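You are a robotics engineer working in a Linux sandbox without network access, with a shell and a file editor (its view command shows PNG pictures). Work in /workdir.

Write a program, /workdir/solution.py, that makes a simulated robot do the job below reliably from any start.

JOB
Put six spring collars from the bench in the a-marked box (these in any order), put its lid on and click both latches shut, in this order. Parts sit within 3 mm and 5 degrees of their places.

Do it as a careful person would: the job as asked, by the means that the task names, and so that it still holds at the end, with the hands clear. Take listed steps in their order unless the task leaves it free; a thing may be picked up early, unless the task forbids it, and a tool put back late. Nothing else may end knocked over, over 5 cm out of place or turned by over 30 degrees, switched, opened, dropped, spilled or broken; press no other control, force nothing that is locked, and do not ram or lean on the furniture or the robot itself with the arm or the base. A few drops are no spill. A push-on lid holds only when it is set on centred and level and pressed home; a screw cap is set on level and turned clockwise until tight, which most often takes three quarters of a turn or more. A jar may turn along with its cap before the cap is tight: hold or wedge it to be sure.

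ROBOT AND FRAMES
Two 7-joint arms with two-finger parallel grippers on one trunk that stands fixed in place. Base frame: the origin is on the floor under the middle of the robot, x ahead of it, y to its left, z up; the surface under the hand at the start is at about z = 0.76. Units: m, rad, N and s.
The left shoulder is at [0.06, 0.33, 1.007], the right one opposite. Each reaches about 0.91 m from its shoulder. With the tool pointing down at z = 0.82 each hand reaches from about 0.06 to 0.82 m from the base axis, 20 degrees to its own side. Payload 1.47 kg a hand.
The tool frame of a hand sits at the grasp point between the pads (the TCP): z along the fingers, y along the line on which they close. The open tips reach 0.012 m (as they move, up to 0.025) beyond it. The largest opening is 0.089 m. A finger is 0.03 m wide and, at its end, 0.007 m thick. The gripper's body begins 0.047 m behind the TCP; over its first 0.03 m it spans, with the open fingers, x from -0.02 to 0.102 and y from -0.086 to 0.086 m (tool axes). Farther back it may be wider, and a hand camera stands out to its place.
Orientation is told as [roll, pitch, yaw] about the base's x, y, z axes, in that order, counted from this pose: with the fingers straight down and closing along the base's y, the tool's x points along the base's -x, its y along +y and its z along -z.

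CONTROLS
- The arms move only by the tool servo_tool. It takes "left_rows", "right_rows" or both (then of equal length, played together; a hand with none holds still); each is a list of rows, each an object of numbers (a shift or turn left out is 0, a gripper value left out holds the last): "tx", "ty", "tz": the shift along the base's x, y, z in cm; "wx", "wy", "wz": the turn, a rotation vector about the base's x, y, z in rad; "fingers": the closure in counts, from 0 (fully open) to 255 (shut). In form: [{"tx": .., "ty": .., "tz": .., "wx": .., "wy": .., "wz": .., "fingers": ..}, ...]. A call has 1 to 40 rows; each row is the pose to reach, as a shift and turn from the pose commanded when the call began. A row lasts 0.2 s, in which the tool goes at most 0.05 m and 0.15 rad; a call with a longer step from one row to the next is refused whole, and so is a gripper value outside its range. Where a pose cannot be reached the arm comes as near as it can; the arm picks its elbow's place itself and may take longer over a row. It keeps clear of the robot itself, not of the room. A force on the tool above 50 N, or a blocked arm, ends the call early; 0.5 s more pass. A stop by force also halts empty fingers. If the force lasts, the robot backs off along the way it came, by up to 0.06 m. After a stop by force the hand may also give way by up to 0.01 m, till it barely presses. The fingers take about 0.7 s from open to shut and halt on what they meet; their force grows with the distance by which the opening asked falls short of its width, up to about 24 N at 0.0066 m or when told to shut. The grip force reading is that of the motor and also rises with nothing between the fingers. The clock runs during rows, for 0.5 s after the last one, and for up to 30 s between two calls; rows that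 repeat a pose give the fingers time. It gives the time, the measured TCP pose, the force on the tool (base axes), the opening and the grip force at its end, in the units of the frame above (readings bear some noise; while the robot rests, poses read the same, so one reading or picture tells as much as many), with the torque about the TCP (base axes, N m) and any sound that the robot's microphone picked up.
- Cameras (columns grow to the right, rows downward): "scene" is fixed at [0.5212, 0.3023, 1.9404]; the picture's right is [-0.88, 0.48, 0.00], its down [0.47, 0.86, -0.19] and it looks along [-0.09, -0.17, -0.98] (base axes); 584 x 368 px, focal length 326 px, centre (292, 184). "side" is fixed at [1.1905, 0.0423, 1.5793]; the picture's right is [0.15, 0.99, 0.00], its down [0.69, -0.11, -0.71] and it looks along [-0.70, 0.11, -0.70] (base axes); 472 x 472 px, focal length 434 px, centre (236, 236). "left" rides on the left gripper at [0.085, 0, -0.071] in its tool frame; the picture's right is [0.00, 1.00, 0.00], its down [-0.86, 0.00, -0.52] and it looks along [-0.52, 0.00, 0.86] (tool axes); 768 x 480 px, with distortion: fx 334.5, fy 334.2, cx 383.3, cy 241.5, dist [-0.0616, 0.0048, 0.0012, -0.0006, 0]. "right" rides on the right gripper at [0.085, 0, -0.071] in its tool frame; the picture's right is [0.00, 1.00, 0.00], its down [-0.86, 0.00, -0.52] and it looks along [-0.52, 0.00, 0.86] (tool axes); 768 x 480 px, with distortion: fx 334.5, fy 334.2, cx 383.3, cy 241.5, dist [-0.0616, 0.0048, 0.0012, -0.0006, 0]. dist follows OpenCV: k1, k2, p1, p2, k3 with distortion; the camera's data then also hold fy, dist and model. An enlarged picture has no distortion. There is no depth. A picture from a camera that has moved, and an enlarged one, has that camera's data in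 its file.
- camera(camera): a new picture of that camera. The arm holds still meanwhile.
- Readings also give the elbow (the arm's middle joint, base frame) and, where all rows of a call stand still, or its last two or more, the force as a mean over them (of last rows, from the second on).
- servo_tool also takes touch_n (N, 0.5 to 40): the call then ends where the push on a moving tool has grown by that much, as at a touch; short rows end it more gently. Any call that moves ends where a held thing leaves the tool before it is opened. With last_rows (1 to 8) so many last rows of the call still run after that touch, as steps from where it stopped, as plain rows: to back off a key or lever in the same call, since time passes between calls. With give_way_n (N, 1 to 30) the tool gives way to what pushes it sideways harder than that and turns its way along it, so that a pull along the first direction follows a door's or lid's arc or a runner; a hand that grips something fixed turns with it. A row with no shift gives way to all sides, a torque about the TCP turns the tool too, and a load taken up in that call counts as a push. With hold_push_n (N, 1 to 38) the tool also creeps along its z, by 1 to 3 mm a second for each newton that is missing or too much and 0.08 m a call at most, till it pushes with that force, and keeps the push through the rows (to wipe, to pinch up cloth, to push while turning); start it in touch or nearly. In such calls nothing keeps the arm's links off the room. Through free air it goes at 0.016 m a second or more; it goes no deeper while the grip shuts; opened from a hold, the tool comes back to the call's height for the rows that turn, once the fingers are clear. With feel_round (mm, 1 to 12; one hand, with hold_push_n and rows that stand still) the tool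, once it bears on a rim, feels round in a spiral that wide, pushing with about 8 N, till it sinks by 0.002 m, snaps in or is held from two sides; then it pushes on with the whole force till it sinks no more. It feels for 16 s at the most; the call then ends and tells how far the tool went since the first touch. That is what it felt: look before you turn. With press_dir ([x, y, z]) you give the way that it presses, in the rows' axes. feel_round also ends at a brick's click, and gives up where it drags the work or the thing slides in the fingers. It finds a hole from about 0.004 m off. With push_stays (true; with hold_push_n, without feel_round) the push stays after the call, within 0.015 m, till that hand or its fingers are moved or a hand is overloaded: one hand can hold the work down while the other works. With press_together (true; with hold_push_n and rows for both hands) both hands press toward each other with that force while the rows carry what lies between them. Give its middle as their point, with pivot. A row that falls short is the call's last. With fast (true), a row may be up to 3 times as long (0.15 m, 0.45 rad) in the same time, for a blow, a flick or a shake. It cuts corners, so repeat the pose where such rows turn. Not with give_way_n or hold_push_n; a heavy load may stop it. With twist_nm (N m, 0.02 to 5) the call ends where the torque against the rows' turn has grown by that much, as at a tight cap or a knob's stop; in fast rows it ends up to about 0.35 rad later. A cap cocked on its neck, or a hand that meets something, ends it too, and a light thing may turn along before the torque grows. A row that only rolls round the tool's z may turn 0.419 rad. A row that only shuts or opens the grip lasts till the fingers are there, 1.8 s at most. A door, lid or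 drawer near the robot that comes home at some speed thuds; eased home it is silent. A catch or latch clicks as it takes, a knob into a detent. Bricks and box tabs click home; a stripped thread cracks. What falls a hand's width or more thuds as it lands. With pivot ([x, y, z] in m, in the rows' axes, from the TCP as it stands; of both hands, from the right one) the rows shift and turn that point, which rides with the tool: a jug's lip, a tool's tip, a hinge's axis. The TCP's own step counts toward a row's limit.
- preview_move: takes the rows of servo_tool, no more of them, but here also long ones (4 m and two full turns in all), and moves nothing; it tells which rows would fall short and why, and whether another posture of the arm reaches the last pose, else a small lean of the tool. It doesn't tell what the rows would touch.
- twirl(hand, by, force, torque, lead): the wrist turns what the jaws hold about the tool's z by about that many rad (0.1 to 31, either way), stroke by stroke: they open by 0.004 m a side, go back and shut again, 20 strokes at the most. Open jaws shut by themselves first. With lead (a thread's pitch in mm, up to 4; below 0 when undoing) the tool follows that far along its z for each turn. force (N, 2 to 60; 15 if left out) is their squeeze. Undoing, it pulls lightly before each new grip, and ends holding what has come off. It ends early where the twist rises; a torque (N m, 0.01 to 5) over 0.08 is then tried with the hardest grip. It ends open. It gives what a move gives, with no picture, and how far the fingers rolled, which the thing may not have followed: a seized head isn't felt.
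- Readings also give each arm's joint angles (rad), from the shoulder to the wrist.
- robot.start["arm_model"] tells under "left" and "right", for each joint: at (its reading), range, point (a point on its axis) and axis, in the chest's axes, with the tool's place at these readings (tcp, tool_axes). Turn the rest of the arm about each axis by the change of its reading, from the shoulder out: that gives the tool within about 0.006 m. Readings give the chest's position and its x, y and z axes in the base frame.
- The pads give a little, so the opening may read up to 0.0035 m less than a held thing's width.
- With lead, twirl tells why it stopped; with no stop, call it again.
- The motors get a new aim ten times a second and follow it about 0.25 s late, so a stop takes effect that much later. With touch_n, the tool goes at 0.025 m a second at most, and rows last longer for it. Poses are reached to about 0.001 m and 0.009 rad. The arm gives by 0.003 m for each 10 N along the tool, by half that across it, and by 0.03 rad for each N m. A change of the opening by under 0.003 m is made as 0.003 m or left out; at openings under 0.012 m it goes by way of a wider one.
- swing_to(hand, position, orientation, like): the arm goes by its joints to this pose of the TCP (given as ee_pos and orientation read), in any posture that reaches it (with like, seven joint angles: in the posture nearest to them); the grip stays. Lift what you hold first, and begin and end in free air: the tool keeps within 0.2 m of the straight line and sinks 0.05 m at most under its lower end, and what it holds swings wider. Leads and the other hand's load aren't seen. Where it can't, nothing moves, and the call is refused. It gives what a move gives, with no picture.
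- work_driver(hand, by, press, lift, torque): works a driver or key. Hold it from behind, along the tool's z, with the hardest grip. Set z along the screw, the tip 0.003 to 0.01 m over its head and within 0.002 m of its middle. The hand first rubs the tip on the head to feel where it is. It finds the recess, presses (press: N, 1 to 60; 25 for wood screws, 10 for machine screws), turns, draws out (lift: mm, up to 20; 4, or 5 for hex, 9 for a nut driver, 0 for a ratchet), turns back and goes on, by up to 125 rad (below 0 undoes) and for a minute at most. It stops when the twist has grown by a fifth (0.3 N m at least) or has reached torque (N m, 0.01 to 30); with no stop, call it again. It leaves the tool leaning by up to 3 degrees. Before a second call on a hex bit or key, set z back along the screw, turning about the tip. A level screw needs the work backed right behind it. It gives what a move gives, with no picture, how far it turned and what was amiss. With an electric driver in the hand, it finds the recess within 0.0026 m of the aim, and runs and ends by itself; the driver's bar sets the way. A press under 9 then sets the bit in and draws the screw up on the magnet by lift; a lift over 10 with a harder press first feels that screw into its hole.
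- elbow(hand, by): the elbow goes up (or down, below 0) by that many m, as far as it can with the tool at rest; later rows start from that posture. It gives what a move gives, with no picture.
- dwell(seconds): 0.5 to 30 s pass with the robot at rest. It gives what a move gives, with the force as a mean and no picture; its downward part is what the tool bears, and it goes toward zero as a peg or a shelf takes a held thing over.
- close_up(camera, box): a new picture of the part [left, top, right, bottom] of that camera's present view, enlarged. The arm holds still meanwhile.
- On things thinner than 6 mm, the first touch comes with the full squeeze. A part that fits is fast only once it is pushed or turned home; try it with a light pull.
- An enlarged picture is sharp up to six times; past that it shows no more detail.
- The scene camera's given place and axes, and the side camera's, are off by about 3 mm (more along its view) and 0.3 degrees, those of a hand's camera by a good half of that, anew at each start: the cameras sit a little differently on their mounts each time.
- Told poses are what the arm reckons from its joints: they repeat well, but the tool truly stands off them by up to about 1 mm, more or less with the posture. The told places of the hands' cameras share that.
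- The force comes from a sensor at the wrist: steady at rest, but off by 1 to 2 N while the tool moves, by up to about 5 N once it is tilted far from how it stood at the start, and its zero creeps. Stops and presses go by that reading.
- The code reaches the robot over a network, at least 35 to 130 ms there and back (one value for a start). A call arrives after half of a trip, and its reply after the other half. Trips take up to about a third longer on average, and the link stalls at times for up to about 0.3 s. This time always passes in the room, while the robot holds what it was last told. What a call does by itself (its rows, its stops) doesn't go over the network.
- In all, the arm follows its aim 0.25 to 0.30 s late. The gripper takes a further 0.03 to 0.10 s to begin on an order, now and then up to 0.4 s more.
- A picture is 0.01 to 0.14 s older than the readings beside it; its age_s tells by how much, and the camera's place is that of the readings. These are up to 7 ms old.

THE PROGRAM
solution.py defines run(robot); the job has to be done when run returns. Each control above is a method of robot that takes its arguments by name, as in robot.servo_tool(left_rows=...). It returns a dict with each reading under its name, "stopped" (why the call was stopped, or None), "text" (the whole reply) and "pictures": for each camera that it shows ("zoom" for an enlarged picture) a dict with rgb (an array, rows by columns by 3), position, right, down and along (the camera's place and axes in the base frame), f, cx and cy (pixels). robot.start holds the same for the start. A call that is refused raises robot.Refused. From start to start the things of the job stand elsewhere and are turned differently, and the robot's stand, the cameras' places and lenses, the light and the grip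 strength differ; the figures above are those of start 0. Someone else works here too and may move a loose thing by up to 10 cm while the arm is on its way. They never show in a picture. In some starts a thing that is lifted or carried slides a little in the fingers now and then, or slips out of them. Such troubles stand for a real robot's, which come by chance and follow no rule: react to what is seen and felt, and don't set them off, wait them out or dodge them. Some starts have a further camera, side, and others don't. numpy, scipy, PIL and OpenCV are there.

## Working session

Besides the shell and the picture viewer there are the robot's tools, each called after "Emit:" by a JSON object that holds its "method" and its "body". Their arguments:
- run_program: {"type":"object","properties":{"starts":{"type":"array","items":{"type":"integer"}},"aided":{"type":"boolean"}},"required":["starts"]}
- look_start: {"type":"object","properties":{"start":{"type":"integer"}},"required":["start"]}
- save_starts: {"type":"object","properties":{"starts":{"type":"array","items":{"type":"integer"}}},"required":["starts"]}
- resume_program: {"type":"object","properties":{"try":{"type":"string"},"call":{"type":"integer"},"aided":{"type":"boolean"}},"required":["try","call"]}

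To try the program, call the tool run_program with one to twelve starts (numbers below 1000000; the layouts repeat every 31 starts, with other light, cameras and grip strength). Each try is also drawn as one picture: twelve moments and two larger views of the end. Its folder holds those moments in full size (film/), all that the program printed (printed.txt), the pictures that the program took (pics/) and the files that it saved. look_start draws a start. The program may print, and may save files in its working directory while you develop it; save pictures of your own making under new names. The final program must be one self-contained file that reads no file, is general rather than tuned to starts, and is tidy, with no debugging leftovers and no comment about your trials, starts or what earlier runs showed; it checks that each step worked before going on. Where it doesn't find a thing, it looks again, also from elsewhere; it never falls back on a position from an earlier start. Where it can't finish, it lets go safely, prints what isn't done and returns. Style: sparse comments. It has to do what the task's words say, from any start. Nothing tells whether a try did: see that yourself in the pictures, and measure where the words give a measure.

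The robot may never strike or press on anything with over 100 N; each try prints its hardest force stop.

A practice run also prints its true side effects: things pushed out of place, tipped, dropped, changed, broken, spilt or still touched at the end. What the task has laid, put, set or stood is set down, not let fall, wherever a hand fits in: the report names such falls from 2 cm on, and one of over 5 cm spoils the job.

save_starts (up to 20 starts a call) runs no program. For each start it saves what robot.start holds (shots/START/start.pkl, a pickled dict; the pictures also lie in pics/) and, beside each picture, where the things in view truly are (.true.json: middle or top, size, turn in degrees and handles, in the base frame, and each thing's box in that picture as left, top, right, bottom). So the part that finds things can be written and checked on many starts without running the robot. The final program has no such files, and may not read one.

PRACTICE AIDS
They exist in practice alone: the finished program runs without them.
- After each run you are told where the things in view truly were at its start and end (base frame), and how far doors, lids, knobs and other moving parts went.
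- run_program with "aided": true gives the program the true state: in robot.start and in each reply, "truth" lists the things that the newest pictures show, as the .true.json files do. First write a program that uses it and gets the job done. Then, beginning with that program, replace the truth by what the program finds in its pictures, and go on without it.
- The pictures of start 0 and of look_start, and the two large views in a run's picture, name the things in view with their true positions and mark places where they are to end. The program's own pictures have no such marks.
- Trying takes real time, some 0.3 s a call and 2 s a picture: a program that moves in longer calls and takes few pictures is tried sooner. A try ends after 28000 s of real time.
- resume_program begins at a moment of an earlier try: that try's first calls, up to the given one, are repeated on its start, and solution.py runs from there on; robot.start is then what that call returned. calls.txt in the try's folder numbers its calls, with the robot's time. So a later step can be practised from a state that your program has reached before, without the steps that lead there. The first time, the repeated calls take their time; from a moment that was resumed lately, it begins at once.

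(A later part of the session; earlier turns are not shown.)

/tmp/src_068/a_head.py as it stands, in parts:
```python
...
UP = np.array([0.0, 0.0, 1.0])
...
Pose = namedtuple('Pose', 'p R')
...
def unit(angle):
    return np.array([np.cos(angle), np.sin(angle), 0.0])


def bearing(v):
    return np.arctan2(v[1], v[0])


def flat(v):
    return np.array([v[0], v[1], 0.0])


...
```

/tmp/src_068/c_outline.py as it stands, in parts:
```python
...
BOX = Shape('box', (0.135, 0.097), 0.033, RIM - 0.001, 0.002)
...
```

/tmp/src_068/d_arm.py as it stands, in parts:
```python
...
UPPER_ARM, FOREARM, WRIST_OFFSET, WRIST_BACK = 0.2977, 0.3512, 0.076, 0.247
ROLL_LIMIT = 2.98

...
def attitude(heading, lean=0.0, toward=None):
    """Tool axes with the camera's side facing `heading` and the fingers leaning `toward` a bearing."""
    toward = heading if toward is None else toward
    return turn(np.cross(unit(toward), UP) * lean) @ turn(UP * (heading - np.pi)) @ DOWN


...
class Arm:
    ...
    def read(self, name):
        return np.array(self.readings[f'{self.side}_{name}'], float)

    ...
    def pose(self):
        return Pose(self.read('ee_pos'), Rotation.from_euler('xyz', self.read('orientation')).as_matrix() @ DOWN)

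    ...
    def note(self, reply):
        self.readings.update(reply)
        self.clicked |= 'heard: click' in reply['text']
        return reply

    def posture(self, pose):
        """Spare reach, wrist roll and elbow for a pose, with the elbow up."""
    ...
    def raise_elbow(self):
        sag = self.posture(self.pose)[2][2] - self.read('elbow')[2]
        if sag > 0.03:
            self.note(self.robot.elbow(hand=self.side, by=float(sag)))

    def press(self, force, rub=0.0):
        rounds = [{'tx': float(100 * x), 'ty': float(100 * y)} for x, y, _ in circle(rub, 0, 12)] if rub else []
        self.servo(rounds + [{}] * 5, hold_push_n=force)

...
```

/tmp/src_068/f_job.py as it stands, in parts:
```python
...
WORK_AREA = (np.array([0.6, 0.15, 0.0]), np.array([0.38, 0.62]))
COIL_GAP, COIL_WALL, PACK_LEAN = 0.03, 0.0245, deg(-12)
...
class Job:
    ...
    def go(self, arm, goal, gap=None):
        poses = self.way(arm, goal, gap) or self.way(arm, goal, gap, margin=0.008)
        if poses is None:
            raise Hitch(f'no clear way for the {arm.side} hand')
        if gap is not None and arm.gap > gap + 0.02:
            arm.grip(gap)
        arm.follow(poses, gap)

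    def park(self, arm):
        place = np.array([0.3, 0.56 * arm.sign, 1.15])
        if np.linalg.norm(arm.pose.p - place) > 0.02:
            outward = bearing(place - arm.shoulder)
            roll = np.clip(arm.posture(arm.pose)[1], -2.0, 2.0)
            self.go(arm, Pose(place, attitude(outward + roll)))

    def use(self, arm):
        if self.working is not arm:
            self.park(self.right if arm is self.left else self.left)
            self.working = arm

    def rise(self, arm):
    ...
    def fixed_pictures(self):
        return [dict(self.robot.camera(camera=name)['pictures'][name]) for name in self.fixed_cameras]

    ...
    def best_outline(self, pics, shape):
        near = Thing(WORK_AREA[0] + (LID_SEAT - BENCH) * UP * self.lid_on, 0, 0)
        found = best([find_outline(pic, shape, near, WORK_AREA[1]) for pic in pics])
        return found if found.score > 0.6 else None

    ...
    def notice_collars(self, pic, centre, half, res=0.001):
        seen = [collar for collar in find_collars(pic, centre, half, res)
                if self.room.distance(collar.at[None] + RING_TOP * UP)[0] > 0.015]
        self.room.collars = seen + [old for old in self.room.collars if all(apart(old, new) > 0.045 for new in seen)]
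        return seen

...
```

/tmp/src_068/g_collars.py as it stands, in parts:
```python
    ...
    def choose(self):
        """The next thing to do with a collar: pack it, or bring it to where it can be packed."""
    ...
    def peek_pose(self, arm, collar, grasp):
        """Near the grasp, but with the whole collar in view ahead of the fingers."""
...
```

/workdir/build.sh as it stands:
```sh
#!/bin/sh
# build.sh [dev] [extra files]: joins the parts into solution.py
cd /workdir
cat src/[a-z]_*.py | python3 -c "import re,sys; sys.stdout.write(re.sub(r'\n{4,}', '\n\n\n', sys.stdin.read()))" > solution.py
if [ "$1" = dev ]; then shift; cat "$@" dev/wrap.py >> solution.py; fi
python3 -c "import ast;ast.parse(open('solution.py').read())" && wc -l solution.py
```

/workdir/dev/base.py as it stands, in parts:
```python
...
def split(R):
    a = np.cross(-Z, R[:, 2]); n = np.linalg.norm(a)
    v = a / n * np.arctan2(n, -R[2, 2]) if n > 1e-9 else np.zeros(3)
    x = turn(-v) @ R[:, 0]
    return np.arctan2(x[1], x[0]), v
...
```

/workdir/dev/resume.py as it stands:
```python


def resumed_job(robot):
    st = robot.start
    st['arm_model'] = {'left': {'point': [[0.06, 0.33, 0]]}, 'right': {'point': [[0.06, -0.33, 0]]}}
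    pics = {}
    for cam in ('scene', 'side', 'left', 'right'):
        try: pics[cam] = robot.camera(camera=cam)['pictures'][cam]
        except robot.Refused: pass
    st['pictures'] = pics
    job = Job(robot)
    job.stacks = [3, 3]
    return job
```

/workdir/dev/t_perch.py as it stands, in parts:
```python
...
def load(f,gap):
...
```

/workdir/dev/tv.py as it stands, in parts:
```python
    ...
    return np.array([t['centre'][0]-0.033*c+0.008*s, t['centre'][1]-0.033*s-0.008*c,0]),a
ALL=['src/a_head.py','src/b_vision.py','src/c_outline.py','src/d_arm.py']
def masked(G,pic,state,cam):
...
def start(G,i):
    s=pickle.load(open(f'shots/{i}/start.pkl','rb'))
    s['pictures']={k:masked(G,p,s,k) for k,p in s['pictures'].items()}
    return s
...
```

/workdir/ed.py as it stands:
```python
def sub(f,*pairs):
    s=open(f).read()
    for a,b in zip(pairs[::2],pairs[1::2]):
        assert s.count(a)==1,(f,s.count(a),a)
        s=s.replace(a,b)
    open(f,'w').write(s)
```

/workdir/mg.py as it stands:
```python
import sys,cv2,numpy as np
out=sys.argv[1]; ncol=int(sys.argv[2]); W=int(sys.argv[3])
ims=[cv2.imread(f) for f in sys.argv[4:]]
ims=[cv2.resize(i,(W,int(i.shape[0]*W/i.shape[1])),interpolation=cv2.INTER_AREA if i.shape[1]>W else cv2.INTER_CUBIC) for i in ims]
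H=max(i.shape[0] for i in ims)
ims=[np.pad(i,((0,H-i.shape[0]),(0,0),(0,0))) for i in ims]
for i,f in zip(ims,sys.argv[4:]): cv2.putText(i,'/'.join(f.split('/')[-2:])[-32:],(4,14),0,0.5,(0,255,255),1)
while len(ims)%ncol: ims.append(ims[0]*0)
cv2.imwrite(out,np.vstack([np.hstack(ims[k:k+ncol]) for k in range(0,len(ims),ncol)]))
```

```bash
cd /workdir && python - <<'EOF'
import pickle,glob,numpy as np
for f in sorted(glob.glob('shots/*/start.pkl'), key=lambda f:int(f.split('/')[1]))[:40]:
    s=pickle.load(open(f,'rb'))
    print(f.split('/')[1], np.round(s['left_joint angles'],2), np.round(s['right_joint angles'],2), np.round(s['left_ee_pos'],2))
EOF
```

```text
0 [ 1.12 -0.72 -0.62  2.14 -0.39  1.61 -2.53] [ 0.63 -0.18  0.06  1.92  0.01  1.4  -2.45] [0.37 0.27 1.1 ]
1 [ 0.8  -0.19 -0.14  1.63 -0.03  1.7  -2.47] [ 1.36 -0.61 -0.77  2.09 -0.41  1.52 -2.43] [0.38 0.09 1.18]
2 [ 0.89 -0.54 -0.29  2.13 -0.15  1.53 -2.5 ] [ 0.17  0.23  0.39  1.33 -0.09  1.6  -2.59] [0.35 0.18 1.1 ]
3 [ 0.75 -0.38 -0.16  1.8  -0.06  1.72 -2.55] [ 1.17 -0.58 -0.44  1.88 -0.24  1.79 -2.4 ] [0.36 0.16 1.18]
4 [ 0.72 -0.21 -0.05  1.85 -0.01  1.5  -2.46] [ 1.16 -0.55 -0.44  1.86 -0.23  1.78 -2.41] [0.38 0.07 1.11]
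5 [ 1.34 -0.72 -0.7   2.02 -0.44  1.69 -2.43] [ 1.02 -0.42 -0.36  2.04 -0.14  1.49 -2.44] [0.39 0.26 1.12]
6 [ 1.45 -0.78 -0.78  2.09 -0.52  1.65 -2.35] [ 1.03 -0.44 -0.37  2.09 -0.16  1.47 -2.44] [0.39 0.25 1.09]
7 [ 1.2  -0.61 -0.5   2.13 -0.28  1.56 -2.36] [ 0.75 -0.22 -0.09  1.75 -0.02  1.61 -2.48] [0.35 0.18 1.1 ]
8 [ 1.38 -0.73 -0.54  1.96 -0.36  1.82 -2.27] [ 0.93 -0.33 -0.27  2.01 -0.09  1.45 -2.45] [0.33 0.21 1.16]
9 [ 0.9  -0.31 -0.24  1.85 -0.07  1.59 -2.47] [ 1.2  -0.63 -0.45  1.9  -0.27  1.82 -2.38] [0.37 0.12 1.14]
10 [ 0.76 -0.34 -0.16  1.77 -0.05  1.71 -2.53] [ 1.38 -0.6  -0.77  2.03 -0.4   1.57 -2.44] [0.36 0.14 1.18]
11 [ 1.28 -0.66 -0.52  2.02 -0.31  1.7  -2.33] [ 0.74 -0.23 -0.06  1.92 -0.01  1.45 -2.47] [0.34 0.2  1.14]
12 [ 0.77 -0.24 -0.11  1.8  -0.03  1.58 -2.48] [ 1.21 -0.5  -0.48  1.93 -0.23  1.66 -2.38] [0.38 0.09 1.14]
13 [ 0.41  0.05  0.18  1.44 -0.01  1.66 -2.55] [ 1.12 -0.75 -0.41  2.   -0.28  1.84 -2.4 ] [0.46 0.07 1.16]
14 [ 1.49 -0.73 -0.77  1.96 -0.49  1.73 -2.36] [ 0.98 -0.3  -0.3   1.77 -0.09  1.66 -2.46] [0.4  0.24 1.13]
15 [ 1.19 -0.56 -0.47  1.96 -0.24  1.69 -2.39] [ 0.98 -0.38 -0.32  2.05 -0.12  1.46 -2.45] [0.35 0.18 1.15]
16 [ 0.97 -0.51 -0.33  1.98 -0.16  1.64 -2.48] [ 0.86 -0.27 -0.18  1.94 -0.05  1.46 -2.46] [0.35 0.18 1.14]
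17 [ 0.86 -0.26 -0.19  1.85 -0.05  1.55 -2.46] [ 1.13 -0.66 -0.43  2.   -0.26  1.74 -2.4 ] [0.38 0.1  1.13]
18 [ 1.28 -0.66 -0.52  2.07 -0.31  1.66 -2.32] [ 0.68 -0.19 -0.02  1.7  -0.    1.64 -2.48] [0.34 0.19 1.12]
19 [ 0.83 -0.61 -0.26  2.06 -0.15  1.67 -2.54] [ 0.68 -0.22 -0.    1.87 -0.    1.48 -2.47] [0.33 0.21 1.14]
20 [ 1.09 -0.58 -0.43  2.11 -0.23  1.56 -2.41] [ 1.44 -0.56 -0.82  2.05 -0.4   1.5  -2.41] [0.35 0.18 1.1 ]
21 [ 0.86 -0.3  -0.2   2.01 -0.06  1.42 -2.46] [ 1.3  -0.8  -0.64  1.98 -0.46  1.83 -2.44] [0.38 0.1  1.08]
22 [ 1.26 -0.44 -0.71  2.02 -0.29  1.47 -2.51] [-1.17 -0.62  0.83  2.    0.44  1.59  2.71] [0.42 0.19 1.08]
23 [ 1.19 -0.32 -0.65  1.98 -0.2   1.42 -2.55] [ 1.18 -0.58 -0.48  2.11 -0.26  1.56 -2.37] [0.43 0.17 1.08]
24 [ 1.32 -0.57 -0.57  2.07 -0.3   1.56 -2.31] [ 0.96 -0.31 -0.28  1.84 -0.09  1.6  -2.46] [0.36 0.16 1.1 ]
25 [ 1.11 -0.62 -0.42  2.04 -0.24  1.67 -2.41] [ 1.   -0.41 -0.34  1.93 -0.13  1.6  -2.46] [0.34 0.2  1.14]
26 [ 1.34 -0.36 -0.76  1.98 -0.25  1.43 -2.5 ] [ 1.07 -0.39 -0.38  1.85 -0.14  1.65 -2.44] [0.43 0.16 1.07]
27 [ 0.86 -0.35 -0.22  2.   -0.07  1.48 -2.48] [ 1.08 -0.55 -0.41  2.06 -0.21  1.59 -2.42] [0.37 0.12 1.1 ]
28 [ 0.87 -0.25 -0.19  1.78 -0.05  1.61 -2.46] [ 1.1  -0.74 -0.41  2.04 -0.28  1.79 -2.41] [0.38 0.1  1.15]
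29 [ 0.67 -0.25  0.13  1.7   0.03  1.69 -2.34] [ 1.32 -0.75 -0.68  2.02 -0.45  1.74 -2.44] [0.32 0.04 1.17]
30 [ 0.71 -0.33 -0.11  1.86 -0.04  1.61 -2.53] [ 1.16 -0.56 -0.44  1.88 -0.23  1.77 -2.41] [0.37 0.13 1.15]
31 [ 1.18 -0.71 -0.63  2.05 -0.4   1.7  -2.51] [ 0.82 -0.27 -0.15  2.01 -0.04  1.4  -2.46] [0.37 0.27 1.12]
32 [ 0.68 -0.26 -0.06  1.72 -0.02  1.68 -2.52] [ 1.09 -0.57 -0.43  2.13 -0.23  1.55 -2.41] [0.38 0.11 1.17]
33 [ 0.95 -0.66 -0.33  2.01 -0.21  1.76 -2.49] [ 0.62 -0.18  0.06  1.92  0.01  1.4  -2.46] [0.32 0.23 1.16]
34 [ 0.69 -0.29 -0.08  1.82 -0.02  1.62 -2.52] [ 1.36 -0.64 -0.76  2.08 -0.42  1.56 -2.43] [0.37 0.12 1.15]
35 [ 0.65 -0.17  0.    1.6   0.    1.71 -2.49] [ 1.27 -0.42 -0.71  2.   -0.27  1.48 -2.52] [0.38 0.08 1.18]
36 [ 1.09 -0.44 -0.4   1.85 -0.16  1.7  -2.44] [ 1.   -0.44 -0.34  2.   -0.14  1.57 -2.46] [0.36 0.16 1.17]
37 [ 0.72 -0.36 -0.31  2.02 -0.11  1.47 -2.7 ] [ 0.91 -0.27 -0.23  1.88 -0.06  1.53 -2.45] [0.42 0.2  1.09]
38 [ 1.19 -0.55 -0.47  1.96 -0.24  1.68 -2.38] [ 1.14 -0.39 -0.43  1.76 -0.16  1.73 -2.43] [0.35 0.18 1.15]
39 [ 1.19 -0.6  -0.48  2.03 -0.26  1.65 -2.37] [ 0.69 -0.22 -0.03  1.82 -0.01  1.55 -2.48] [0.35 0.18 1.13]
```

```bash
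cd /workdir && cat > dev/t_flip.py <<'EOF'
import re,glob,sys,numpy as np
for f in sorted(glob.glob(sys.argv[1]+'/log.txt')):
    L=[];R=[];pv=0;el=0
    for l in open(f):
        if 'PREVIEW' in l: pv+=1
        if 'raise_elbow' in l: el+=1
        m=re.search(r' ([lr]) \d+ \[.* q ([-0-9. ]+) ez',l)
        if m: (L if m.group(1)=='l' else R).append(list(map(float,m.group(2).split())))
    if len(L)<80: continue
    L=np.array(L);R=np.array(R)
    print(f.split('/')[1], 'L flipped %.2f'%np.mean(L[:,1]<0), 'q1 %.1f..%.1f'%(L[:,0].min(),L[:,0].max()),'q3 %.1f..%.1f'%(L[:,2].min(),L[:,2].max()),'| R flipped %.2f'%np.mean(R[:,1]<0),'q1 %.1f..%.1f'%(R[:,0].min(),R[:,0].max()),'previews short',pv,'elbow',el)
EOF
python dev/t_flip.py 'runs/0[2-6]*'; for d in runs/069_*; do echo $d $(grep -c elbow $d/calls.txt) $(grep -c preview $d/calls.txt); done
```

```text
020_start2 L flipped 0.00 q1 -0.5..0.4 q3 -1.3..-0.2 | R flipped 1.00 q1 -0.5..-0.5 previews short 0 elbow 1
037_start15 L flipped 0.08 q1 -0.3..1.9 q3 -1.7..0.4 | R flipped 0.06 q1 -0.7..1.2 previews short 9 elbow 4
037_start16 L flipped 0.18 q1 -1.4..1.6 q3 -1.2..1.9 | R flipped 0.18 q1 0.1..0.9 previews short 0 elbow 3
037_start25 L flipped 0.29 q1 -1.3..2.1 q3 -1.9..1.7 | R flipped 0.14 q1 0.1..0.9 previews short 0 elbow 3
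038_start10 L flipped 0.10 q1 -0.9..1.9 q3 -1.5..0.5 | R flipped 0.18 q1 -0.4..0.5 previews short 0 elbow 2
038_start11 L flipped 0.12 q1 -0.6..2.0 q3 -2.1..0.6 | R flipped 0.26 q1 -0.1..0.7 previews short 0 elbow 6
038_start12 L flipped 0.22 q1 -1.0..1.6 q3 -1.8..0.8 | R flipped 0.16 q1 -0.4..1.1 previews short 0 elbow 4
038_start2 L flipped 0.01 q1 -0.8..1.3 q3 -1.3..0.5 | R flipped 0.08 q1 -0.8..0.5 previews short 0 elbow 3
038_start30 L flipped 0.21 q1 -0.6..1.3 q3 -1.6..1.8 | R flipped 0.14 q1 -0.8..0.5 previews short 0 elbow 4
038_start7 L flipped 0.40 q1 -3.1..2.3 q3 -1.9..2.6 | R flipped 0.35 q1 -0.2..0.6 previews short 0 elbow 5
038_start9 L flipped 0.09 q1 -0.6..1.7 q3 -1.2..0.7 | R flipped 0.11 q1 -0.3..0.6 previews short 0 elbow 2
039_start34 L flipped 0.02 q1 -0.3..1.9 q3 -1.8..0.3 | R flipped 0.36 q1 -0.3..0.7 previews short 0 elbow 5
039_start37 L flipped 0.02 q1 -0.6..1.4 q3 -1.1..0.2 | R flipped 0.15 q1 -0.1..0.7 previews short 0 elbow 1
039_start39 L flipped 0.09 q1 -1.0..2.0 q3 -1.9..0.8 | R flipped 0.13 q1 -0.1..0.6 previews short 0 elbow 2
039_start4 L flipped 0.08 q1 -0.6..1.4 q3 -1.3..1.0 | R flipped 0.08 q1 -1.2..1.1 previews short 6 elbow 6
039_start45 L flipped 0.01 q1 -0.9..1.7 q3 -1.4..0.6 | R flipped 0.12 q1 0.1..0.8 previews short 0 elbow 7
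039_start48 L flipped 0.30 q1 -3.0..1.6 q3 -1.2..2.8 | R flipped 0.24 q1 -0.6..0.7 previews short 0 elbow 8
039_start49 L flipped 0.01 q1 -0.5..1.7 q3 -1.4..0.2 | R flipped 0.12 q1 0.1..1.1 previews short 0 elbow 2
039_start50 L flipped 0.23 q1 -0.2..2.0 q3 -1.6..0.2 | R flipped 0.05 q1 -0.0..1.3 previews short 0 elbow 6
039_start51 L flipped 0.02 q1 -0.5..1.6 q3 -1.2..0.3 | R flipped 0.13 q1 -0.5..0.6 previews short 0 elbow 2
039_start52 L flipped 0.19 q1 -0.9..1.4 q3 -1.7..1.7 | R flipped 0.17 q1 -0.2..0.8 previews short 0 elbow 4
041_start0 L flipped 0.25 q1 -0.8..1.1 q3 -1.2..0.6 | R flipped 0.23 q1 -0.0..0.7 previews short 0 elbow 3
041_start13 L flipped 0.04 q1 -0.8..1.5 q3 -0.9..0.8 | R flipped 0.06 q1 -0.7..0.5 previews short 0 elbow 2
041_start22 L flipped 0.47 q1 -0.3..2.0 q3 -1.6..0.2 | R flipped 0.15 q1 -0.6..0.6 previews short 0 elbow 5
041_start23 L flipped 0.02 q1 -0.6..1.7 q3 -1.3..0.5 | R flipped 0.13 q1 -0.4..0.5 previews short 0 elbow 2
041_start24 L flipped 0.02 q1 -1.3..1.9 q3 -1.8..1.1 | R flipped 0.12 q1 0.1..0.8 previews short 0 elbow 2
041_start26 L flipped 0.39 q1 -0.3..2.0 q3 -1.8..-0.1 | R flipped 0.14 q1 -0.3..0.8 previews short 0 elbow 6
041_start27 L flipped 0.42 q1 -0.2..1.8 q3 -2.8..-0.2 | R flipped 0.08 q1 -0.3..0.6 previews short 0 elbow 5
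041_start28 L flipped 0.10 q1 -0.1..1.5 q3 -1.8..0.3 | R flipped 0.49 q1 -2.9..0.4 previews short 0 elbow 6
041_start5 L flipped 0.04 q1 -1.1..1.1 q3 -1.0..0.9 | R flipped 0.09 q1 0.1..0.8 previews short 0 elbow 3
041_start50 L flipped 0.23 q1 -0.6..2.0 q3 -1.6..0.7 | R flipped 0.11 q1 -0.5..1.0 previews short 0 elbow 7
runs/069_start217 7 45
runs/069_start219 30 101
runs/069_start221 5 56
runs/069_start223 6 84
runs/069_start225 1 45
runs/069_start228 4 45
runs/069_start230 3 51
runs/069_start232 6 73
runs/069_start235 2 47
runs/069_start238 5 41
runs/069_start241 2 45
runs/069_start244 7 50Traceback (most recent call last):
  File "/workdir/dev/t_flip.py", line 11, in <module>
    print(f.split('/')[1], 'L flipped %.2f'%np.mean(L[:,1]<0), 'q1 %.1f..%.1f'%(L[:,0].min(),L[:,0].max()),'q3 %.1f..%.1f'%(L[:,2].min(),L[:,2].max()),'| R flipped %.2f'%np.mean(R[:,1]<0),'q1 %.1f..%.1f'%(R[:,0].min(),R[:,0].max()),'previews short',pv,'elbow',el)
                                                                                                                                                                                  ~^^^^^
IndexError: too many indices for array: array is 1-dimensional, but 2 were indexed
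```

```bash
cd /workdir && python - <<'EOF'
from ed import sub
sub('src/d_arm.py', '''    def press(self, force, rub=0.0):''', '''    def wound_up(self):
        return abs(self.read('joint angles')[[0, 2]]).max() > SHOULDER_LIMIT

    def square_shoulder(self):
        """With the upper arm upright, the shoulder can turn back while the hand stays."""
        self.raise_elbow()
        like = [-self.sign * bearing(self.pose.p - self.shoulder), 0, 0, *self.read('joint angles')[3:]]
        self.note(self.robot.swing_to(hand=self.side, position=self.read('ee_pos').tolist(),
                                      orientation=self.read('orientation').tolist(), like=np.array(like).tolist()))

    def press(self, force, rub=0.0):''')
sub('src/d_arm.py', 'ROLL_LIMIT = 2.98', 'ROLL_LIMIT, SHOULDER_LIMIT = 2.98, 2.25')
sub('src/f_job.py', '''    def park(self, arm):
        place = np.array([0.3, 0.56 * arm.sign, 1.15])
        if np.linalg.norm(arm.pose.p - place) > 0.02:
            outward = bearing(place - arm.shoulder)
            roll = np.clip(arm.posture(arm.pose)[1], -2.0, 2.0)
            self.go(arm, Pose(place, attitude(outward + roll)))

    def use(self, arm):
        if self.working is not arm:
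            self.park(self.right if arm is self.left else self.left)
            self.working = arm
''', '''    def hover(self, arm, at):
        place, roll = flat(at) + 1.15 * UP, np.clip(arm.posture(arm.pose)[1], -2.0, 2.0)
        if np.linalg.norm(arm.pose.p - place) > 0.02:
            self.go(arm, Pose(place, attitude(bearing(place - arm.shoulder) + roll)))

    def park(self, arm):
        self.hover(arm, [0.3, 0.56 * arm.sign])

    def use(self, arm):
        if self.working is not arm:
            self.park(self.right if arm is self.left else self.left)
            self.working = arm
        if arm.wound_up():
            with suppress(Hitch, self.robot.Refused):
                self.hover(arm, arm.shoulder + 0.45 * unit(bearing(arm.pose.p - arm.shoulder)))
                arm.square_shoulder()
''')
EOF
cat > dev/r_way.py <<'EOF'
def run(robot):
    job = resumed_job(robot); job.working = job.left
    job.stacks = [2, 2]
    job.room.box = job.best_outline(job.first_pics, BOX)
    arm = job.left
    job.use(arm)
    for pic in job.fixed_pictures():
        job.notice_collars(pic, *WORK_AREA)
    job.places = [c.at for c in job.room.collars]
    action, arm, collar, grasp, goal = job.choose()
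    print(action.__name__, arm.side, collar, grasp, goal)
    job.go(arm, job.peek_pose(arm, collar, grasp), COIL_GAP)
EOF
./build.sh dev dev/resume.py dev/r_way.py; grep -n "self.use(" src/*.py
```

```text
1641 solution.py
src/f_job.py:259:            self.use(arm)
src/f_job.py:268:        self.use(self.left)
src/g_collars.py:101:        self.use(arm)
src/g_collars.py:212:                self.use(arm)
src/h_lid.py:110:        self.use(arm)
src/i_latch.py:18:        self.use(viewer)
src/i_latch.py:24:        self.use(arm)
src/i_latch.py:107:            self.use(arm)
```

Emit:
{"method": "resume_program", "body": {"try": "069_start219", "call": 184}}

```text
start 219: the program ran to its end; ended at 290 s after 12 calls; force stops 0; side effects: none; picture: runs/071_start219/film.png
truly, at the start (base frame, m): spring collar middle [0.523, -0.066, 0.771], turned -5.0 degrees; A-marked box top [0.697, 0.3, 0.763], turned -74.0 degrees; spring collar middle [0.52, 0.041, 0.771], turned -3.0 degrees; spring collar middle [0.808, -0.006, 0.771], turned -102.0 degrees; spring collar middle [0.67, -0.05, 0.771], turned 0.0 degrees; spring collar middle [0.72, -0.199, 0.771], turned -7.0 degrees; spring collar middle [0.526, -0.19, 0.771], turned 13.0 degrees; A-marked box middle [0.697, 0.3, 0.848], turned -74.0 degrees; A-marked box lid middle [0.584, 0.609, 0.768], turned -2.0 degrees; collar grip middle [0.502, -0.079, 0.775], turned to -0.0 degrees (shut 0.0, open 40.0); collar grip middle [0.5, 0.028, 0.775], turned to -0.0 degrees (shut 0.0, open 40.0); collar grip middle [0.51, -0.208, 0.775], turned to -0.0 degrees (shut 0.0, open 40.0); collar grip middle [0.65, -0.064, 0.775], turned to -0.0 degrees (shut 0.0, open 40.0)
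truly, at the end (base frame, m): spring collar middle [0.718, 0.266, 0.774], turned 108.0 degrees; A-marked box top [0.697, 0.3, 0.763], turned -74.0 degrees; spring collar middle [0.677, 0.337, 0.774], turned -73.0 degrees; spring collar middle [0.715, 0.268, 0.795], turned 109.0 degrees; spring collar middle [0.676, 0.331, 0.795], turned -73.0 degrees; spring collar middle [0.716, 0.265, 0.816], turned 109.0 degrees; spring collar middle [0.672, 0.042, 0.771], turned -1.0 degrees; A-marked box middle [0.697, 0.3, 0.848], turned -74.0 degrees; A-marked box lid middle [0.584, 0.609, 0.768], turned -2.0 degrees; collar grip middle [0.653, 0.028, 0.775], turned to -0.0 degrees (shut 0.0, open 40.0); grey latch tongue middle [0.74, 0.156, 0.904], turned to 0.0 degrees (shut 0.0, open 20.0); A-marked box rear latch middle [0.737, 0.165, 0.911], turned to 165.0 degrees (shut 0.0, open 165.0); collar grip middle [0.736, 0.251, 0.819], turned to -0.0 degrees (shut 0.0, open 40.0); collar grip middle [0.735, 0.254, 0.799], turned to -0.0 degrees (shut 0.0, open 40.0); collar grip middle [0.738, 0.252, 0.778], turned to -0.0 degrees (shut 0.0, open 40.0); collar grip middle [0.657, 0.346, 0.799], turned to -0.0 degrees (shut 0.0, open 40.0)
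truly, parts that move: collar grip turns from 0 (shut) to 40 (open) degrees: -0 at the start, -0 to -0 on the way, -0 at the end; collar grip turns from 0 (shut) to 40 (open) degrees: -0 at the start, -0 to -0 on the way, -0 at the end; collar grip turns from 0 (shut) to 40 (open) degrees: -0 at the start, -0 to -0 on the way, -0 at the end; collar grip turns from 0 (shut) to 40 (open) degrees: -0 at the start, -0 to -0 on the way, -0 at the end; A-marked box rear latch turns from 0 (shut) to 165 (open) degrees: 165 at the start, 165 to 165 on the way, 165 at the end; grey latch tongue turns from 0 (shut) to 20 (open) degrees: 0 at the start, 0 to 0 on the way, 0 at the end; collar grip turns from 0 (shut) to 40 (open) degrees: -0 at the start, -0 to -0 on the way, -0 at the end; collar grip turns from 0 (shut) to 40 (open) degrees: -0 at the start, -0 to -0 on the way, -0 at the end
pack left Thing(at=array([0.6383, 0.0328, 0.    ]), yaw=np.float64(-0.02617993877991509), score=np.float64(0.7292691416075945), tilt=array([0., 0., 0.])) Grasp(twist=np.float64(-0.19198621771937624), lean=np.float64(-0.20943951023931956), side=-1) 0
```

```bash
cd /workdir && cut -c1-260 runs/071_start219/log.txt
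```

```text
start []
1 273.4 resumed_job scene
2 273.4 resumed_job side
3 273.4 resumed_job left
4 273.4 resumed_job right
5 277.6 raise_elbow<way<go<hover<use l 0 [0.7111, 0.2253, 0.9963] F [-0.1, -0.4, 0.0] gap 0.022 q 3.0 -0.6 -2.7 1.2 -0.1 1.2 2.3 ez 1.22   cpu 2.0
7 280.2 go<hover<use l 10 [0.5043, 0.2575, 1.1502] F [-0.4, -0.7, 0.1] gap 0.022 q 2.4 0.1 -2.3 1.6 0.1 1.6 1.9 ez 1.30   
8 283.7 square_shoulder<use l 0 [0.5047, 0.2576, 1.1504] F [0.0, -0.8, 0.1] gap 0.022 q 0.2 -0.1 -0.0 1.6 0.0 1.6 2.0 ez 1.30   
9 283.7 fixed_pictures scene
10 283.7 fixed_pictures side
 ## pack ##   ## left ##   ## Thing(at=array([0.6383, 0.0328, 0.    ]), yaw=np.float64(-0.02617993877991509), score=np.float64(0.7292691416075945), tilt=array([0., 0., 0.])) ##   ## Grasp(twist=np.float64(-0.19198621771937624), lean=np.float64(-0.2094395102393
12 289.7 go l 23 [0.6455, 0.0564, 0.8384] F [-0.4, -0.5, -0.4] gap 0.03 q 0.3 1.0 0.2 0.9 -0.2 1.5 0.3 ez 1.13   
```

```bash
cd /workdir && sed -n '36,44p;68,80p' runs/069_start223/calls.txt | tr '\n' ';'; cat > dev/r_way.py <<'EOF'
def run(robot):
    job = resumed_job(robot); job.working = job.left
    job.stacks = [1, 1]
    job.room.box = job.best_outline(job.first_pics, BOX)
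    arm = job.left
    print(arm.read('joint angles'))
    job.use(arm)
    for pic in job.fixed_pictures():
        job.notice_collars(pic, *WORK_AREA)
    job.places = [c.at for c in job.room.collars]
    action, arm, collar, grasp, goal = job.choose()
    print(action.__name__, arm.side, collar.at, grasp.twist)
    job.go(arm, job.peek_pose(arm, collar, grasp), COIL_GAP)
EOF
./build.sh dev dev/resume.py dev/r_way.py; ls runs/069_start244/pics | tr '\n' ' '; echo; ls runs/069_start230/pics | tr '\n' ' '
```

```text
36 61.3 s servo_tool;37 70.7 s servo_tool;38 71.7 s servo_tool;39 72.9 s servo_tool;40 75.9 s servo_tool;41 77.7 s elbow;42 77.8 s preview_move;43 77.9 s preview_move;44 78.0 s preview_move;68 81.9 s preview_move;69 82.0 s preview_move;70 82.1 s camera;71 82.2 s camera;72 82.9 s preview_move;73 86.5 s servo_tool;74 86.6 s preview_move;75 87.8 s servo_tool;76 92.7 s servo_tool;77 92.7 s camera;78 94.3 s servo_tool;79 96.5 s servo_tool;80 97.5 s servo_tool;1642 solution.py
000_left.json 000_left.png 000_right.json 000_right.png 000_scene.json 000_scene.png 000_side.json 000_side.png 006_left.json 006_left.png 012_left.json 012_left.png 018_left.json 018_left.png 022_left.json 022_left.png 032_left.json 032_left.png 038_left.json 038_left.png 042_left.json 042_left.png 058_right.json 058_right.png 064_right.json 064_right.png 067_right.json 067_right.png 078_right.json 078_right.png 083_right.json 083_right.png 087_right.json 087_right.png 097_right.json 097_right.png 101_right.json 101_right.png 107_right.json 107_right.png 111_right.json 111_right.png 121_right.json 121_right.png 127_right.json 127_right.png 131_right.json 131_right.png 138_scene.json 138_scene.png 139_side.json 139_side.png 146_left.json 146_left.png 150_left.json 150_left.png 155_left.json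 155_left.png 159_left.json 159_left.png 181_left.json 181_left.png 185_left.json 185_left.png 189_left.json 189_left.png 211_left.json 211_left.png 214_left.json 214_left.png 219_left.json 219_left.png 239_left.json 239_left.png 242_left.json 242_left.png 247_left.json 247_left.png 251_left.json 251_left.png 259_left.json 259_left.png 263_left.json 263_left.png 267_left.json 267_left.png 275_left.json 275_left.png 279_left.json 279_left.png 282_left.json 282_left.png 293_left.json 293_left.png 297_left.json 297_left.png 301_left.json 301_left.png 308_left.json 308_left.png 312_left.json 312_left.png 317_left.json 317_left.png 324_left.json 324_left.png 328_left.json 328_left.png 332_left.json 332_left.png 
000_left.json 000_left.png 000_right.json 000_right.png 000_scene.json 000_scene.png 000_side.json 000_side.png 006_left.json 006_left.png 015_right.json 015_right.png 019_right.json 019_right.png 025_right.json 025_right.png 029_right.json 029_right.png 039_right.json 039_right.png 045_right.json 045_right.png 049_right.json 049_right.png 059_right.json 059_right.png 064_right.json 064_right.png 070_right.json 070_right.png 074_right.json 074_right.png 084_right.json 084_right.png 087_right.json 087_right.png 093_right.json 093_right.png 103_right.json 103_right.png 109_right.json 109_right.png 112_right.json 112_right.png 123_right.json 123_right.png 127_scene.json 127_scene.png 128_side.json 128_side.png 131_right.json 131_right.png 137_right.json 137_right.png 147_right.json 147_right.png 153_right.json 153_right.png 157_right.json 157_right.png 166_right.json 166_right.png 172_right.json 172_right.png 182_right.json 182_right.png 187_right.json 187_right.png 190_right.json 190_right.png 197_scene.json 197_scene.png 198_side.json 198_side.png 203_left.json 203_left.png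 208_left.json 208_left.png 212_left.json 212_left.png 216_left.json 216_left.png 239_left.json 239_left.png 242_left.json 242_left.png 247_left.json 247_left.png 251_left.json 251_left.png 258_left.json 258_left.png 262_left.json 262_left.png 266_left.json 266_left.png 273_left.json 273_left.png 277_left.json 277_left.png 281_left.json 281_left.png 292_left.json 292_left.png 296_left.json 296_left.png 301_left.json 301_left.png 307_left.json 307_left.png 311_left.json 311_left.png 316_left.json 316_left.png 322_left.json 322_left.png 326_left.json 326_left.png 330_left.json 330_left.png 
```

Emit:
{"method": "resume_program", "body": {"try": "069_start223", "call": 41}}

```text
start 223: the program ran to its end; ended at 92 s after 11 calls; force stops 0; side effects: none; picture: runs/072_start223/film.png
truly, at the start (base frame, m): spring collar middle [0.759, -0.076, 0.771], turned -94.0 degrees; A-marked box top [0.612, 0.207, 0.763], turned 77.0 degrees; spring collar middle [0.447, -0.008, 0.771], turned 0.0 degrees; spring collar middle [0.621, -0.057, 0.771], turned -2.0 degrees; spring collar middle [0.528, -0.241, 0.771], turned 15.0 degrees; spring collar middle [0.441, -0.106, 0.771], turned -1.0 degrees; spring collar middle [0.689, -0.216, 0.771], turned 2.0 degrees; A-marked box middle [0.612, 0.207, 0.848], turned 77.0 degrees; A-marked box lid middle [0.615, 0.545, 0.768], turned -3.0 degrees; A-marked box front latch middle [0.58, 0.07, 0.911], turned to 165.0 degrees (shut 0.0, open 165.0); grey latch tongue middle [0.578, 0.061, 0.904], turned to 0.0 degrees (shut 0.0, open 20.0); A-marked box rear latch middle [0.644, 0.344, 0.911], turned to 165.0 degrees (shut 0.0, open 165.0); grey latch tongue middle [0.646, 0.354, 0.904], turned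 to 0.0 degrees (shut 0.0, open 20.0); collar grip middle [0.421, -0.119, 0.775], turned to -0.0 degrees (shut 0.0, open 40.0); collar grip middle [0.428, -0.022, 0.775], turned to -0.0 degrees (shut 0.0, open 40.0); collar grip middle [0.513, -0.26, 0.775], turned to -0.0 degrees (shut 0.0, open 40.0)
truly, at the end (base frame, m): spring collar middle [0.611, 0.163, 0.774], turned 78.0 degrees; A-marked box top [0.612, 0.207, 0.763], turned 77.0 degrees; spring collar middle [0.611, 0.249, 0.774], turned -101.0 degrees; spring collar middle [0.621, -0.057, 0.771], turned -2.0 degrees; spring collar middle [0.528, -0.241, 0.771], turned 15.0 degrees; spring collar middle [0.689, -0.216, 0.771], turned 2.0 degrees; A-marked box middle [0.612, 0.207, 0.848], turned 77.0 degrees; A-marked box lid middle [0.615, 0.545, 0.768], turned -3.0 degrees; spring collar middle [0.759, -0.076, 0.771], turned -94.0 degrees; collar grip middle [0.601, -0.07, 0.775], turned to -0.0 degrees (shut 0.0, open 40.0); grey latch tongue middle [0.578, 0.061, 0.904], turned to 0.0 degrees (shut 0.0, open 20.0); A-marked box front latch middle [0.58, 0.07, 0.911], turned to 165.0 degrees (shut 0.0, open 165.0); collar grip middle [0.746, -0.056, 0.775], turned to -0.0 degrees (shut 0.0, open 40.0); collar grip middle [0.621, 0.141, 0.778], turned to -0.0 degrees (shut 0.0, open 40.0); collar grip middle [0.67, -0.231, 0.775], turned to -0.0 degrees (shut 0.0, open 40.0); collar grip middle [0.513, -0.26, 0.775], turned to -0.0 degrees (shut 0.0, open 40.0)
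truly, parts that move: A-marked box front latch turns from 0 (shut) to 165 (open) degrees: 165 at the start, 165 to 165 on the way, 165 at the end; grey latch tongue turns from 0 (shut) to 20 (open) degrees: 0 at the start, 0 to 0 on the way, 0 at the end; A-marked box rear latch turns from 0 (shut) to 165 (open) degrees: 165 at the start, 165 to 165 on the way, 165 at the end; grey latch tongue turns from 0 (shut) to 20 (open) degrees: 0 at the start, 0 to 0 on the way, 0 at the end; collar grip turns from 0 (shut) to 40 (open) degrees: -0 at the start, -0 to -0 on the way, -0 at the end; collar grip turns from 0 (shut) to 40 (open) degrees: -0 at the start, -0 to -0 on the way, -0 at the end; collar grip turns from 0 (shut) to 40 (open) degrees: -0 at the start, -0 to -0 on the way, -0 at the end; collar grip turns from 0 (shut) to 40 (open) degrees: -0 at the start, -0 to -0 on the way, -0 at the end
[ 2.833 -0.389 -2.534  1.531 -0.445  1.316 -1.456]
pack left [ 0.5843 -0.0676  0.    ] 0.0
```

```bash
cd /workdir && cut -c1-260 runs/072_start223/log.txt
```

```text
start []
1 77.7 resumed_job scene
2 77.7 resumed_job side
3 77.7 resumed_job left
4 77.7 resumed_job right
 ## [ 2.833 -0.389 -2.534  1.531 -0.445  1.316 -1.456]
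6 82.5 go<hover<use l 8 [0.5081, 0.2864, 1.1496] F [0.3, -0.3, -0.2] gap 0.022 q 2.4 0.1 -2.3 1.6 0.1 1.6 -1.6 ez 1.30   
7 86.0 square_shoulder<use l 0 [0.5081, 0.2864, 1.1498] F [-0.3, 0.0, -0.1] gap 0.022 q 0.2 -0.1 -0.1 1.6 -0.0 1.6 -1.6 ez 1.30   
8 86.0 fixed_pictures scene
9 86.0 fixed_pictures side
 ## pack ##   ## left ##   ## [ 0.5843 -0.0676  0.    ] ##   ## 0.0
11 91.6 go l 20 [0.5867, -0.0427, 0.8388] F [-0.2, 0.2, -0.1] gap 0.03 q 0.6 0.9 -0.0 1.0 0.1 1.4 0.5 ez 1.14   
```

View /workdir/runs/069_start244/film.png

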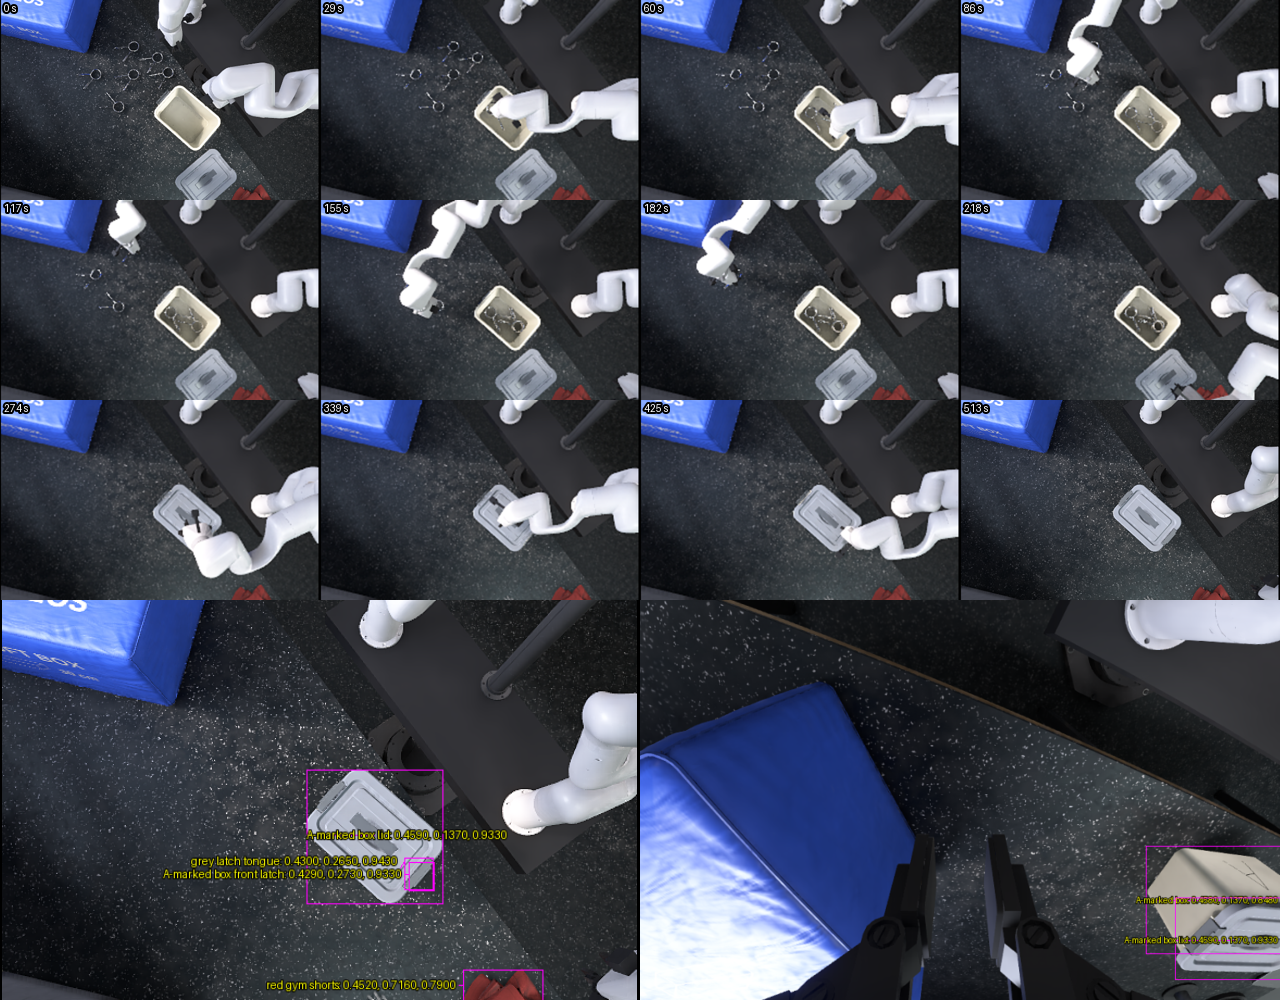

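```bash
cd /workdir && ./build.sh >/dev/null && cat dev/t_seq.py && python dev/t_seq.py runs/069_start244 0.458 0.138 -77 150 300; python mg.py /tmp/m.png 3 520 runs/069_start244/pics/{181,185,189,211,214,219}_left.png
```

```text
import sys; sys.path.insert(0,'dev')
from t_perch import *
import glob
from multiprocessing import Pool
d,x,y,yaw,lo,hi=sys.argv[1],*map(float,sys.argv[2:])
seated=Thing(np.array([x,y,LID_SEAT-BENCH]),deg(yaw),1)
def one(f):
    pic=load(f,0.03)
    a=fit_outline(pic,LID,seated,free=True); b=fit_outline(pic,LID,seated)
    return '%s cam %s look %.2f | free %.2f %s tilt %.1f | fixed %.2f %s | blue %.2f'%(f.split('/')[-1],pic['position'].round(3),pic['along'][2],a.score,((a.at-seated.at)*1000).round(1),np.degrees(np.linalg.norm(a.tilt)),b.score,((b.at-seated.at)*1000).round(1)[:2],blueness(pic,LID,a))
fs=[f[:-4] for f in sorted(glob.glob(d+'/pics/*.png')) if f.endswith(('left.png','right.png')) and lo<=int(f.split('/')[-1].split('_')[0])<=hi]
with Pool(6) as p: print('\n'.join(p.map(one,fs)))
150_left cam [0.546 0.453 0.985] look -1.00 | free 0.00 [0. 0. 0.] tilt 0.0 | fixed 0.00 [0. 0.] | blue nan
155_left cam [0.456 0.138 1.145] look -1.00 | free 0.94 [ -7.1   4.2 -13.1] tilt 7.9 | fixed 0.90 [0.1 0.5] | blue 0.00
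159_left cam [0.456 0.139 1.145] look -1.00 | free 0.97 [ -0.4  -0.9 -13.2] tilt 1.0 | fixed 0.70 [-1.6  0.2] | blue -0.00
181_left cam [0.457 0.138 1.15 ] look -1.00 | free 1.00 [-1.8 -1.5 -5.2] tilt 0.1 | fixed 1.00 [-1.9 -1.1] | blue 0.12
185_left cam [0.458 0.139 1.154] look -1.00 | free 1.00 [-1.8 -0.6 -5.7] tilt 0.1 | fixed 1.00 [-1.9 -0.5] | blue 0.11
189_left cam [0.457 0.139 1.155] look -1.00 | free 1.00 [-0.3 -0.8 -5.5] tilt 0.2 | fixed 1.00 [-0.4 -0.5] | blue 0.11
211_left cam [0.457 0.138 1.149] look -1.00 | free 1.00 [-1.7 -1.2 -5.5] tilt 0.1 | fixed 1.00 [-1.8 -0.9] | blue 0.11
214_left cam [0.457 0.138 1.154] look -1.00 | free 1.00 [-2.  -0.4 -5.7] tilt 0.1 | fixed 1.00 [-2.1 -0.2] | blue 0.11
219_left cam [0.456 0.139 1.154] look -1.00 | free 1.00 [-0.2 -0.8 -5.5] tilt 0.2 | fixed 1.00 [-0.2 -0.5] | blue 0.12
239_left cam [0.458 0.138 1.149] look -1.00 | free 1.00 [-1.3 -1.5 -5.5] tilt 0.1 | fixed 1.00 [-1.4 -1.1] | blue 0.11
242_left cam [0.456 0.138 1.149] look -1.00 | free 1.00 [-1.3 -0.8 -5.7] tilt 0.1 | fixed 1.00 [-1.5 -0.6] | blue 0.11
247_left cam [0.457 0.138 1.149] look -1.00 | free 0.98 [ 0.4 -0.9 -5.6] tilt 0.2 | fixed 1.00 [ 0.4 -0.7] | blue 0.11
251_left cam [0.429 0.39  1.086] look -0.88 | free 0.49 [-5.9 -6.6 -2.8] tilt 3.9 | fixed 0.92 [-2.4 -2.3] | blue 0.11
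259_left cam [0.456 0.136 1.15 ] look -1.00 | free 1.00 [-0.6 -1.4 -5.6] tilt 0.1 | fixed 1.00 [-0.7 -1.3] | blue 0.11
263_left cam [0.456 0.137 1.149] look -1.00 | free 0.99 [ 1.4 -1.3 -5.6] tilt 0.2 | fixed 0.99 [ 1.3 -1.1] | blue 0.11
267_left cam [0.431 0.39  1.086] look -0.88 | free 0.59 [-5.1 -6.9 -2.9] tilt 3.7 | fixed 0.92 [-1.8 -2.6] | blue 0.11
275_left cam [0.456 0.136 1.149] look -1.00 | free 1.00 [-0.3 -1.6 -5.6] tilt 0.1 | fixed 1.00 [-0.5 -1.4] | blue 0.11
279_left cam [0.458 0.138 1.148] look -1.00 | free 0.98 [ 1.  -1.6 -5.5] tilt 0.2 | fixed 0.99 [ 1.  -1.3] | blue 0.11
282_left cam [0.512 0.282 1.064] look -0.86 | free 0.57 [-1.8 -3.1 -3.7] tilt 0.6 | fixed 0.57 [-1.6 -3. ] | blue 0.11
293_left cam [0.458 0.135 1.15 ] look -1.00 | free 1.00 [ 1.1  0.2 -5.6] tilt 0.2 | fixed 1.00 [1.1 0.5] | blue 0.11
297_left cam [0.457 0.137 1.149] look -1.00 | free 1.00 [-0.6  0.4 -5.9] tilt 0.1 | fixed 1.00 [-0.7  0.6] | blue 0.11
```

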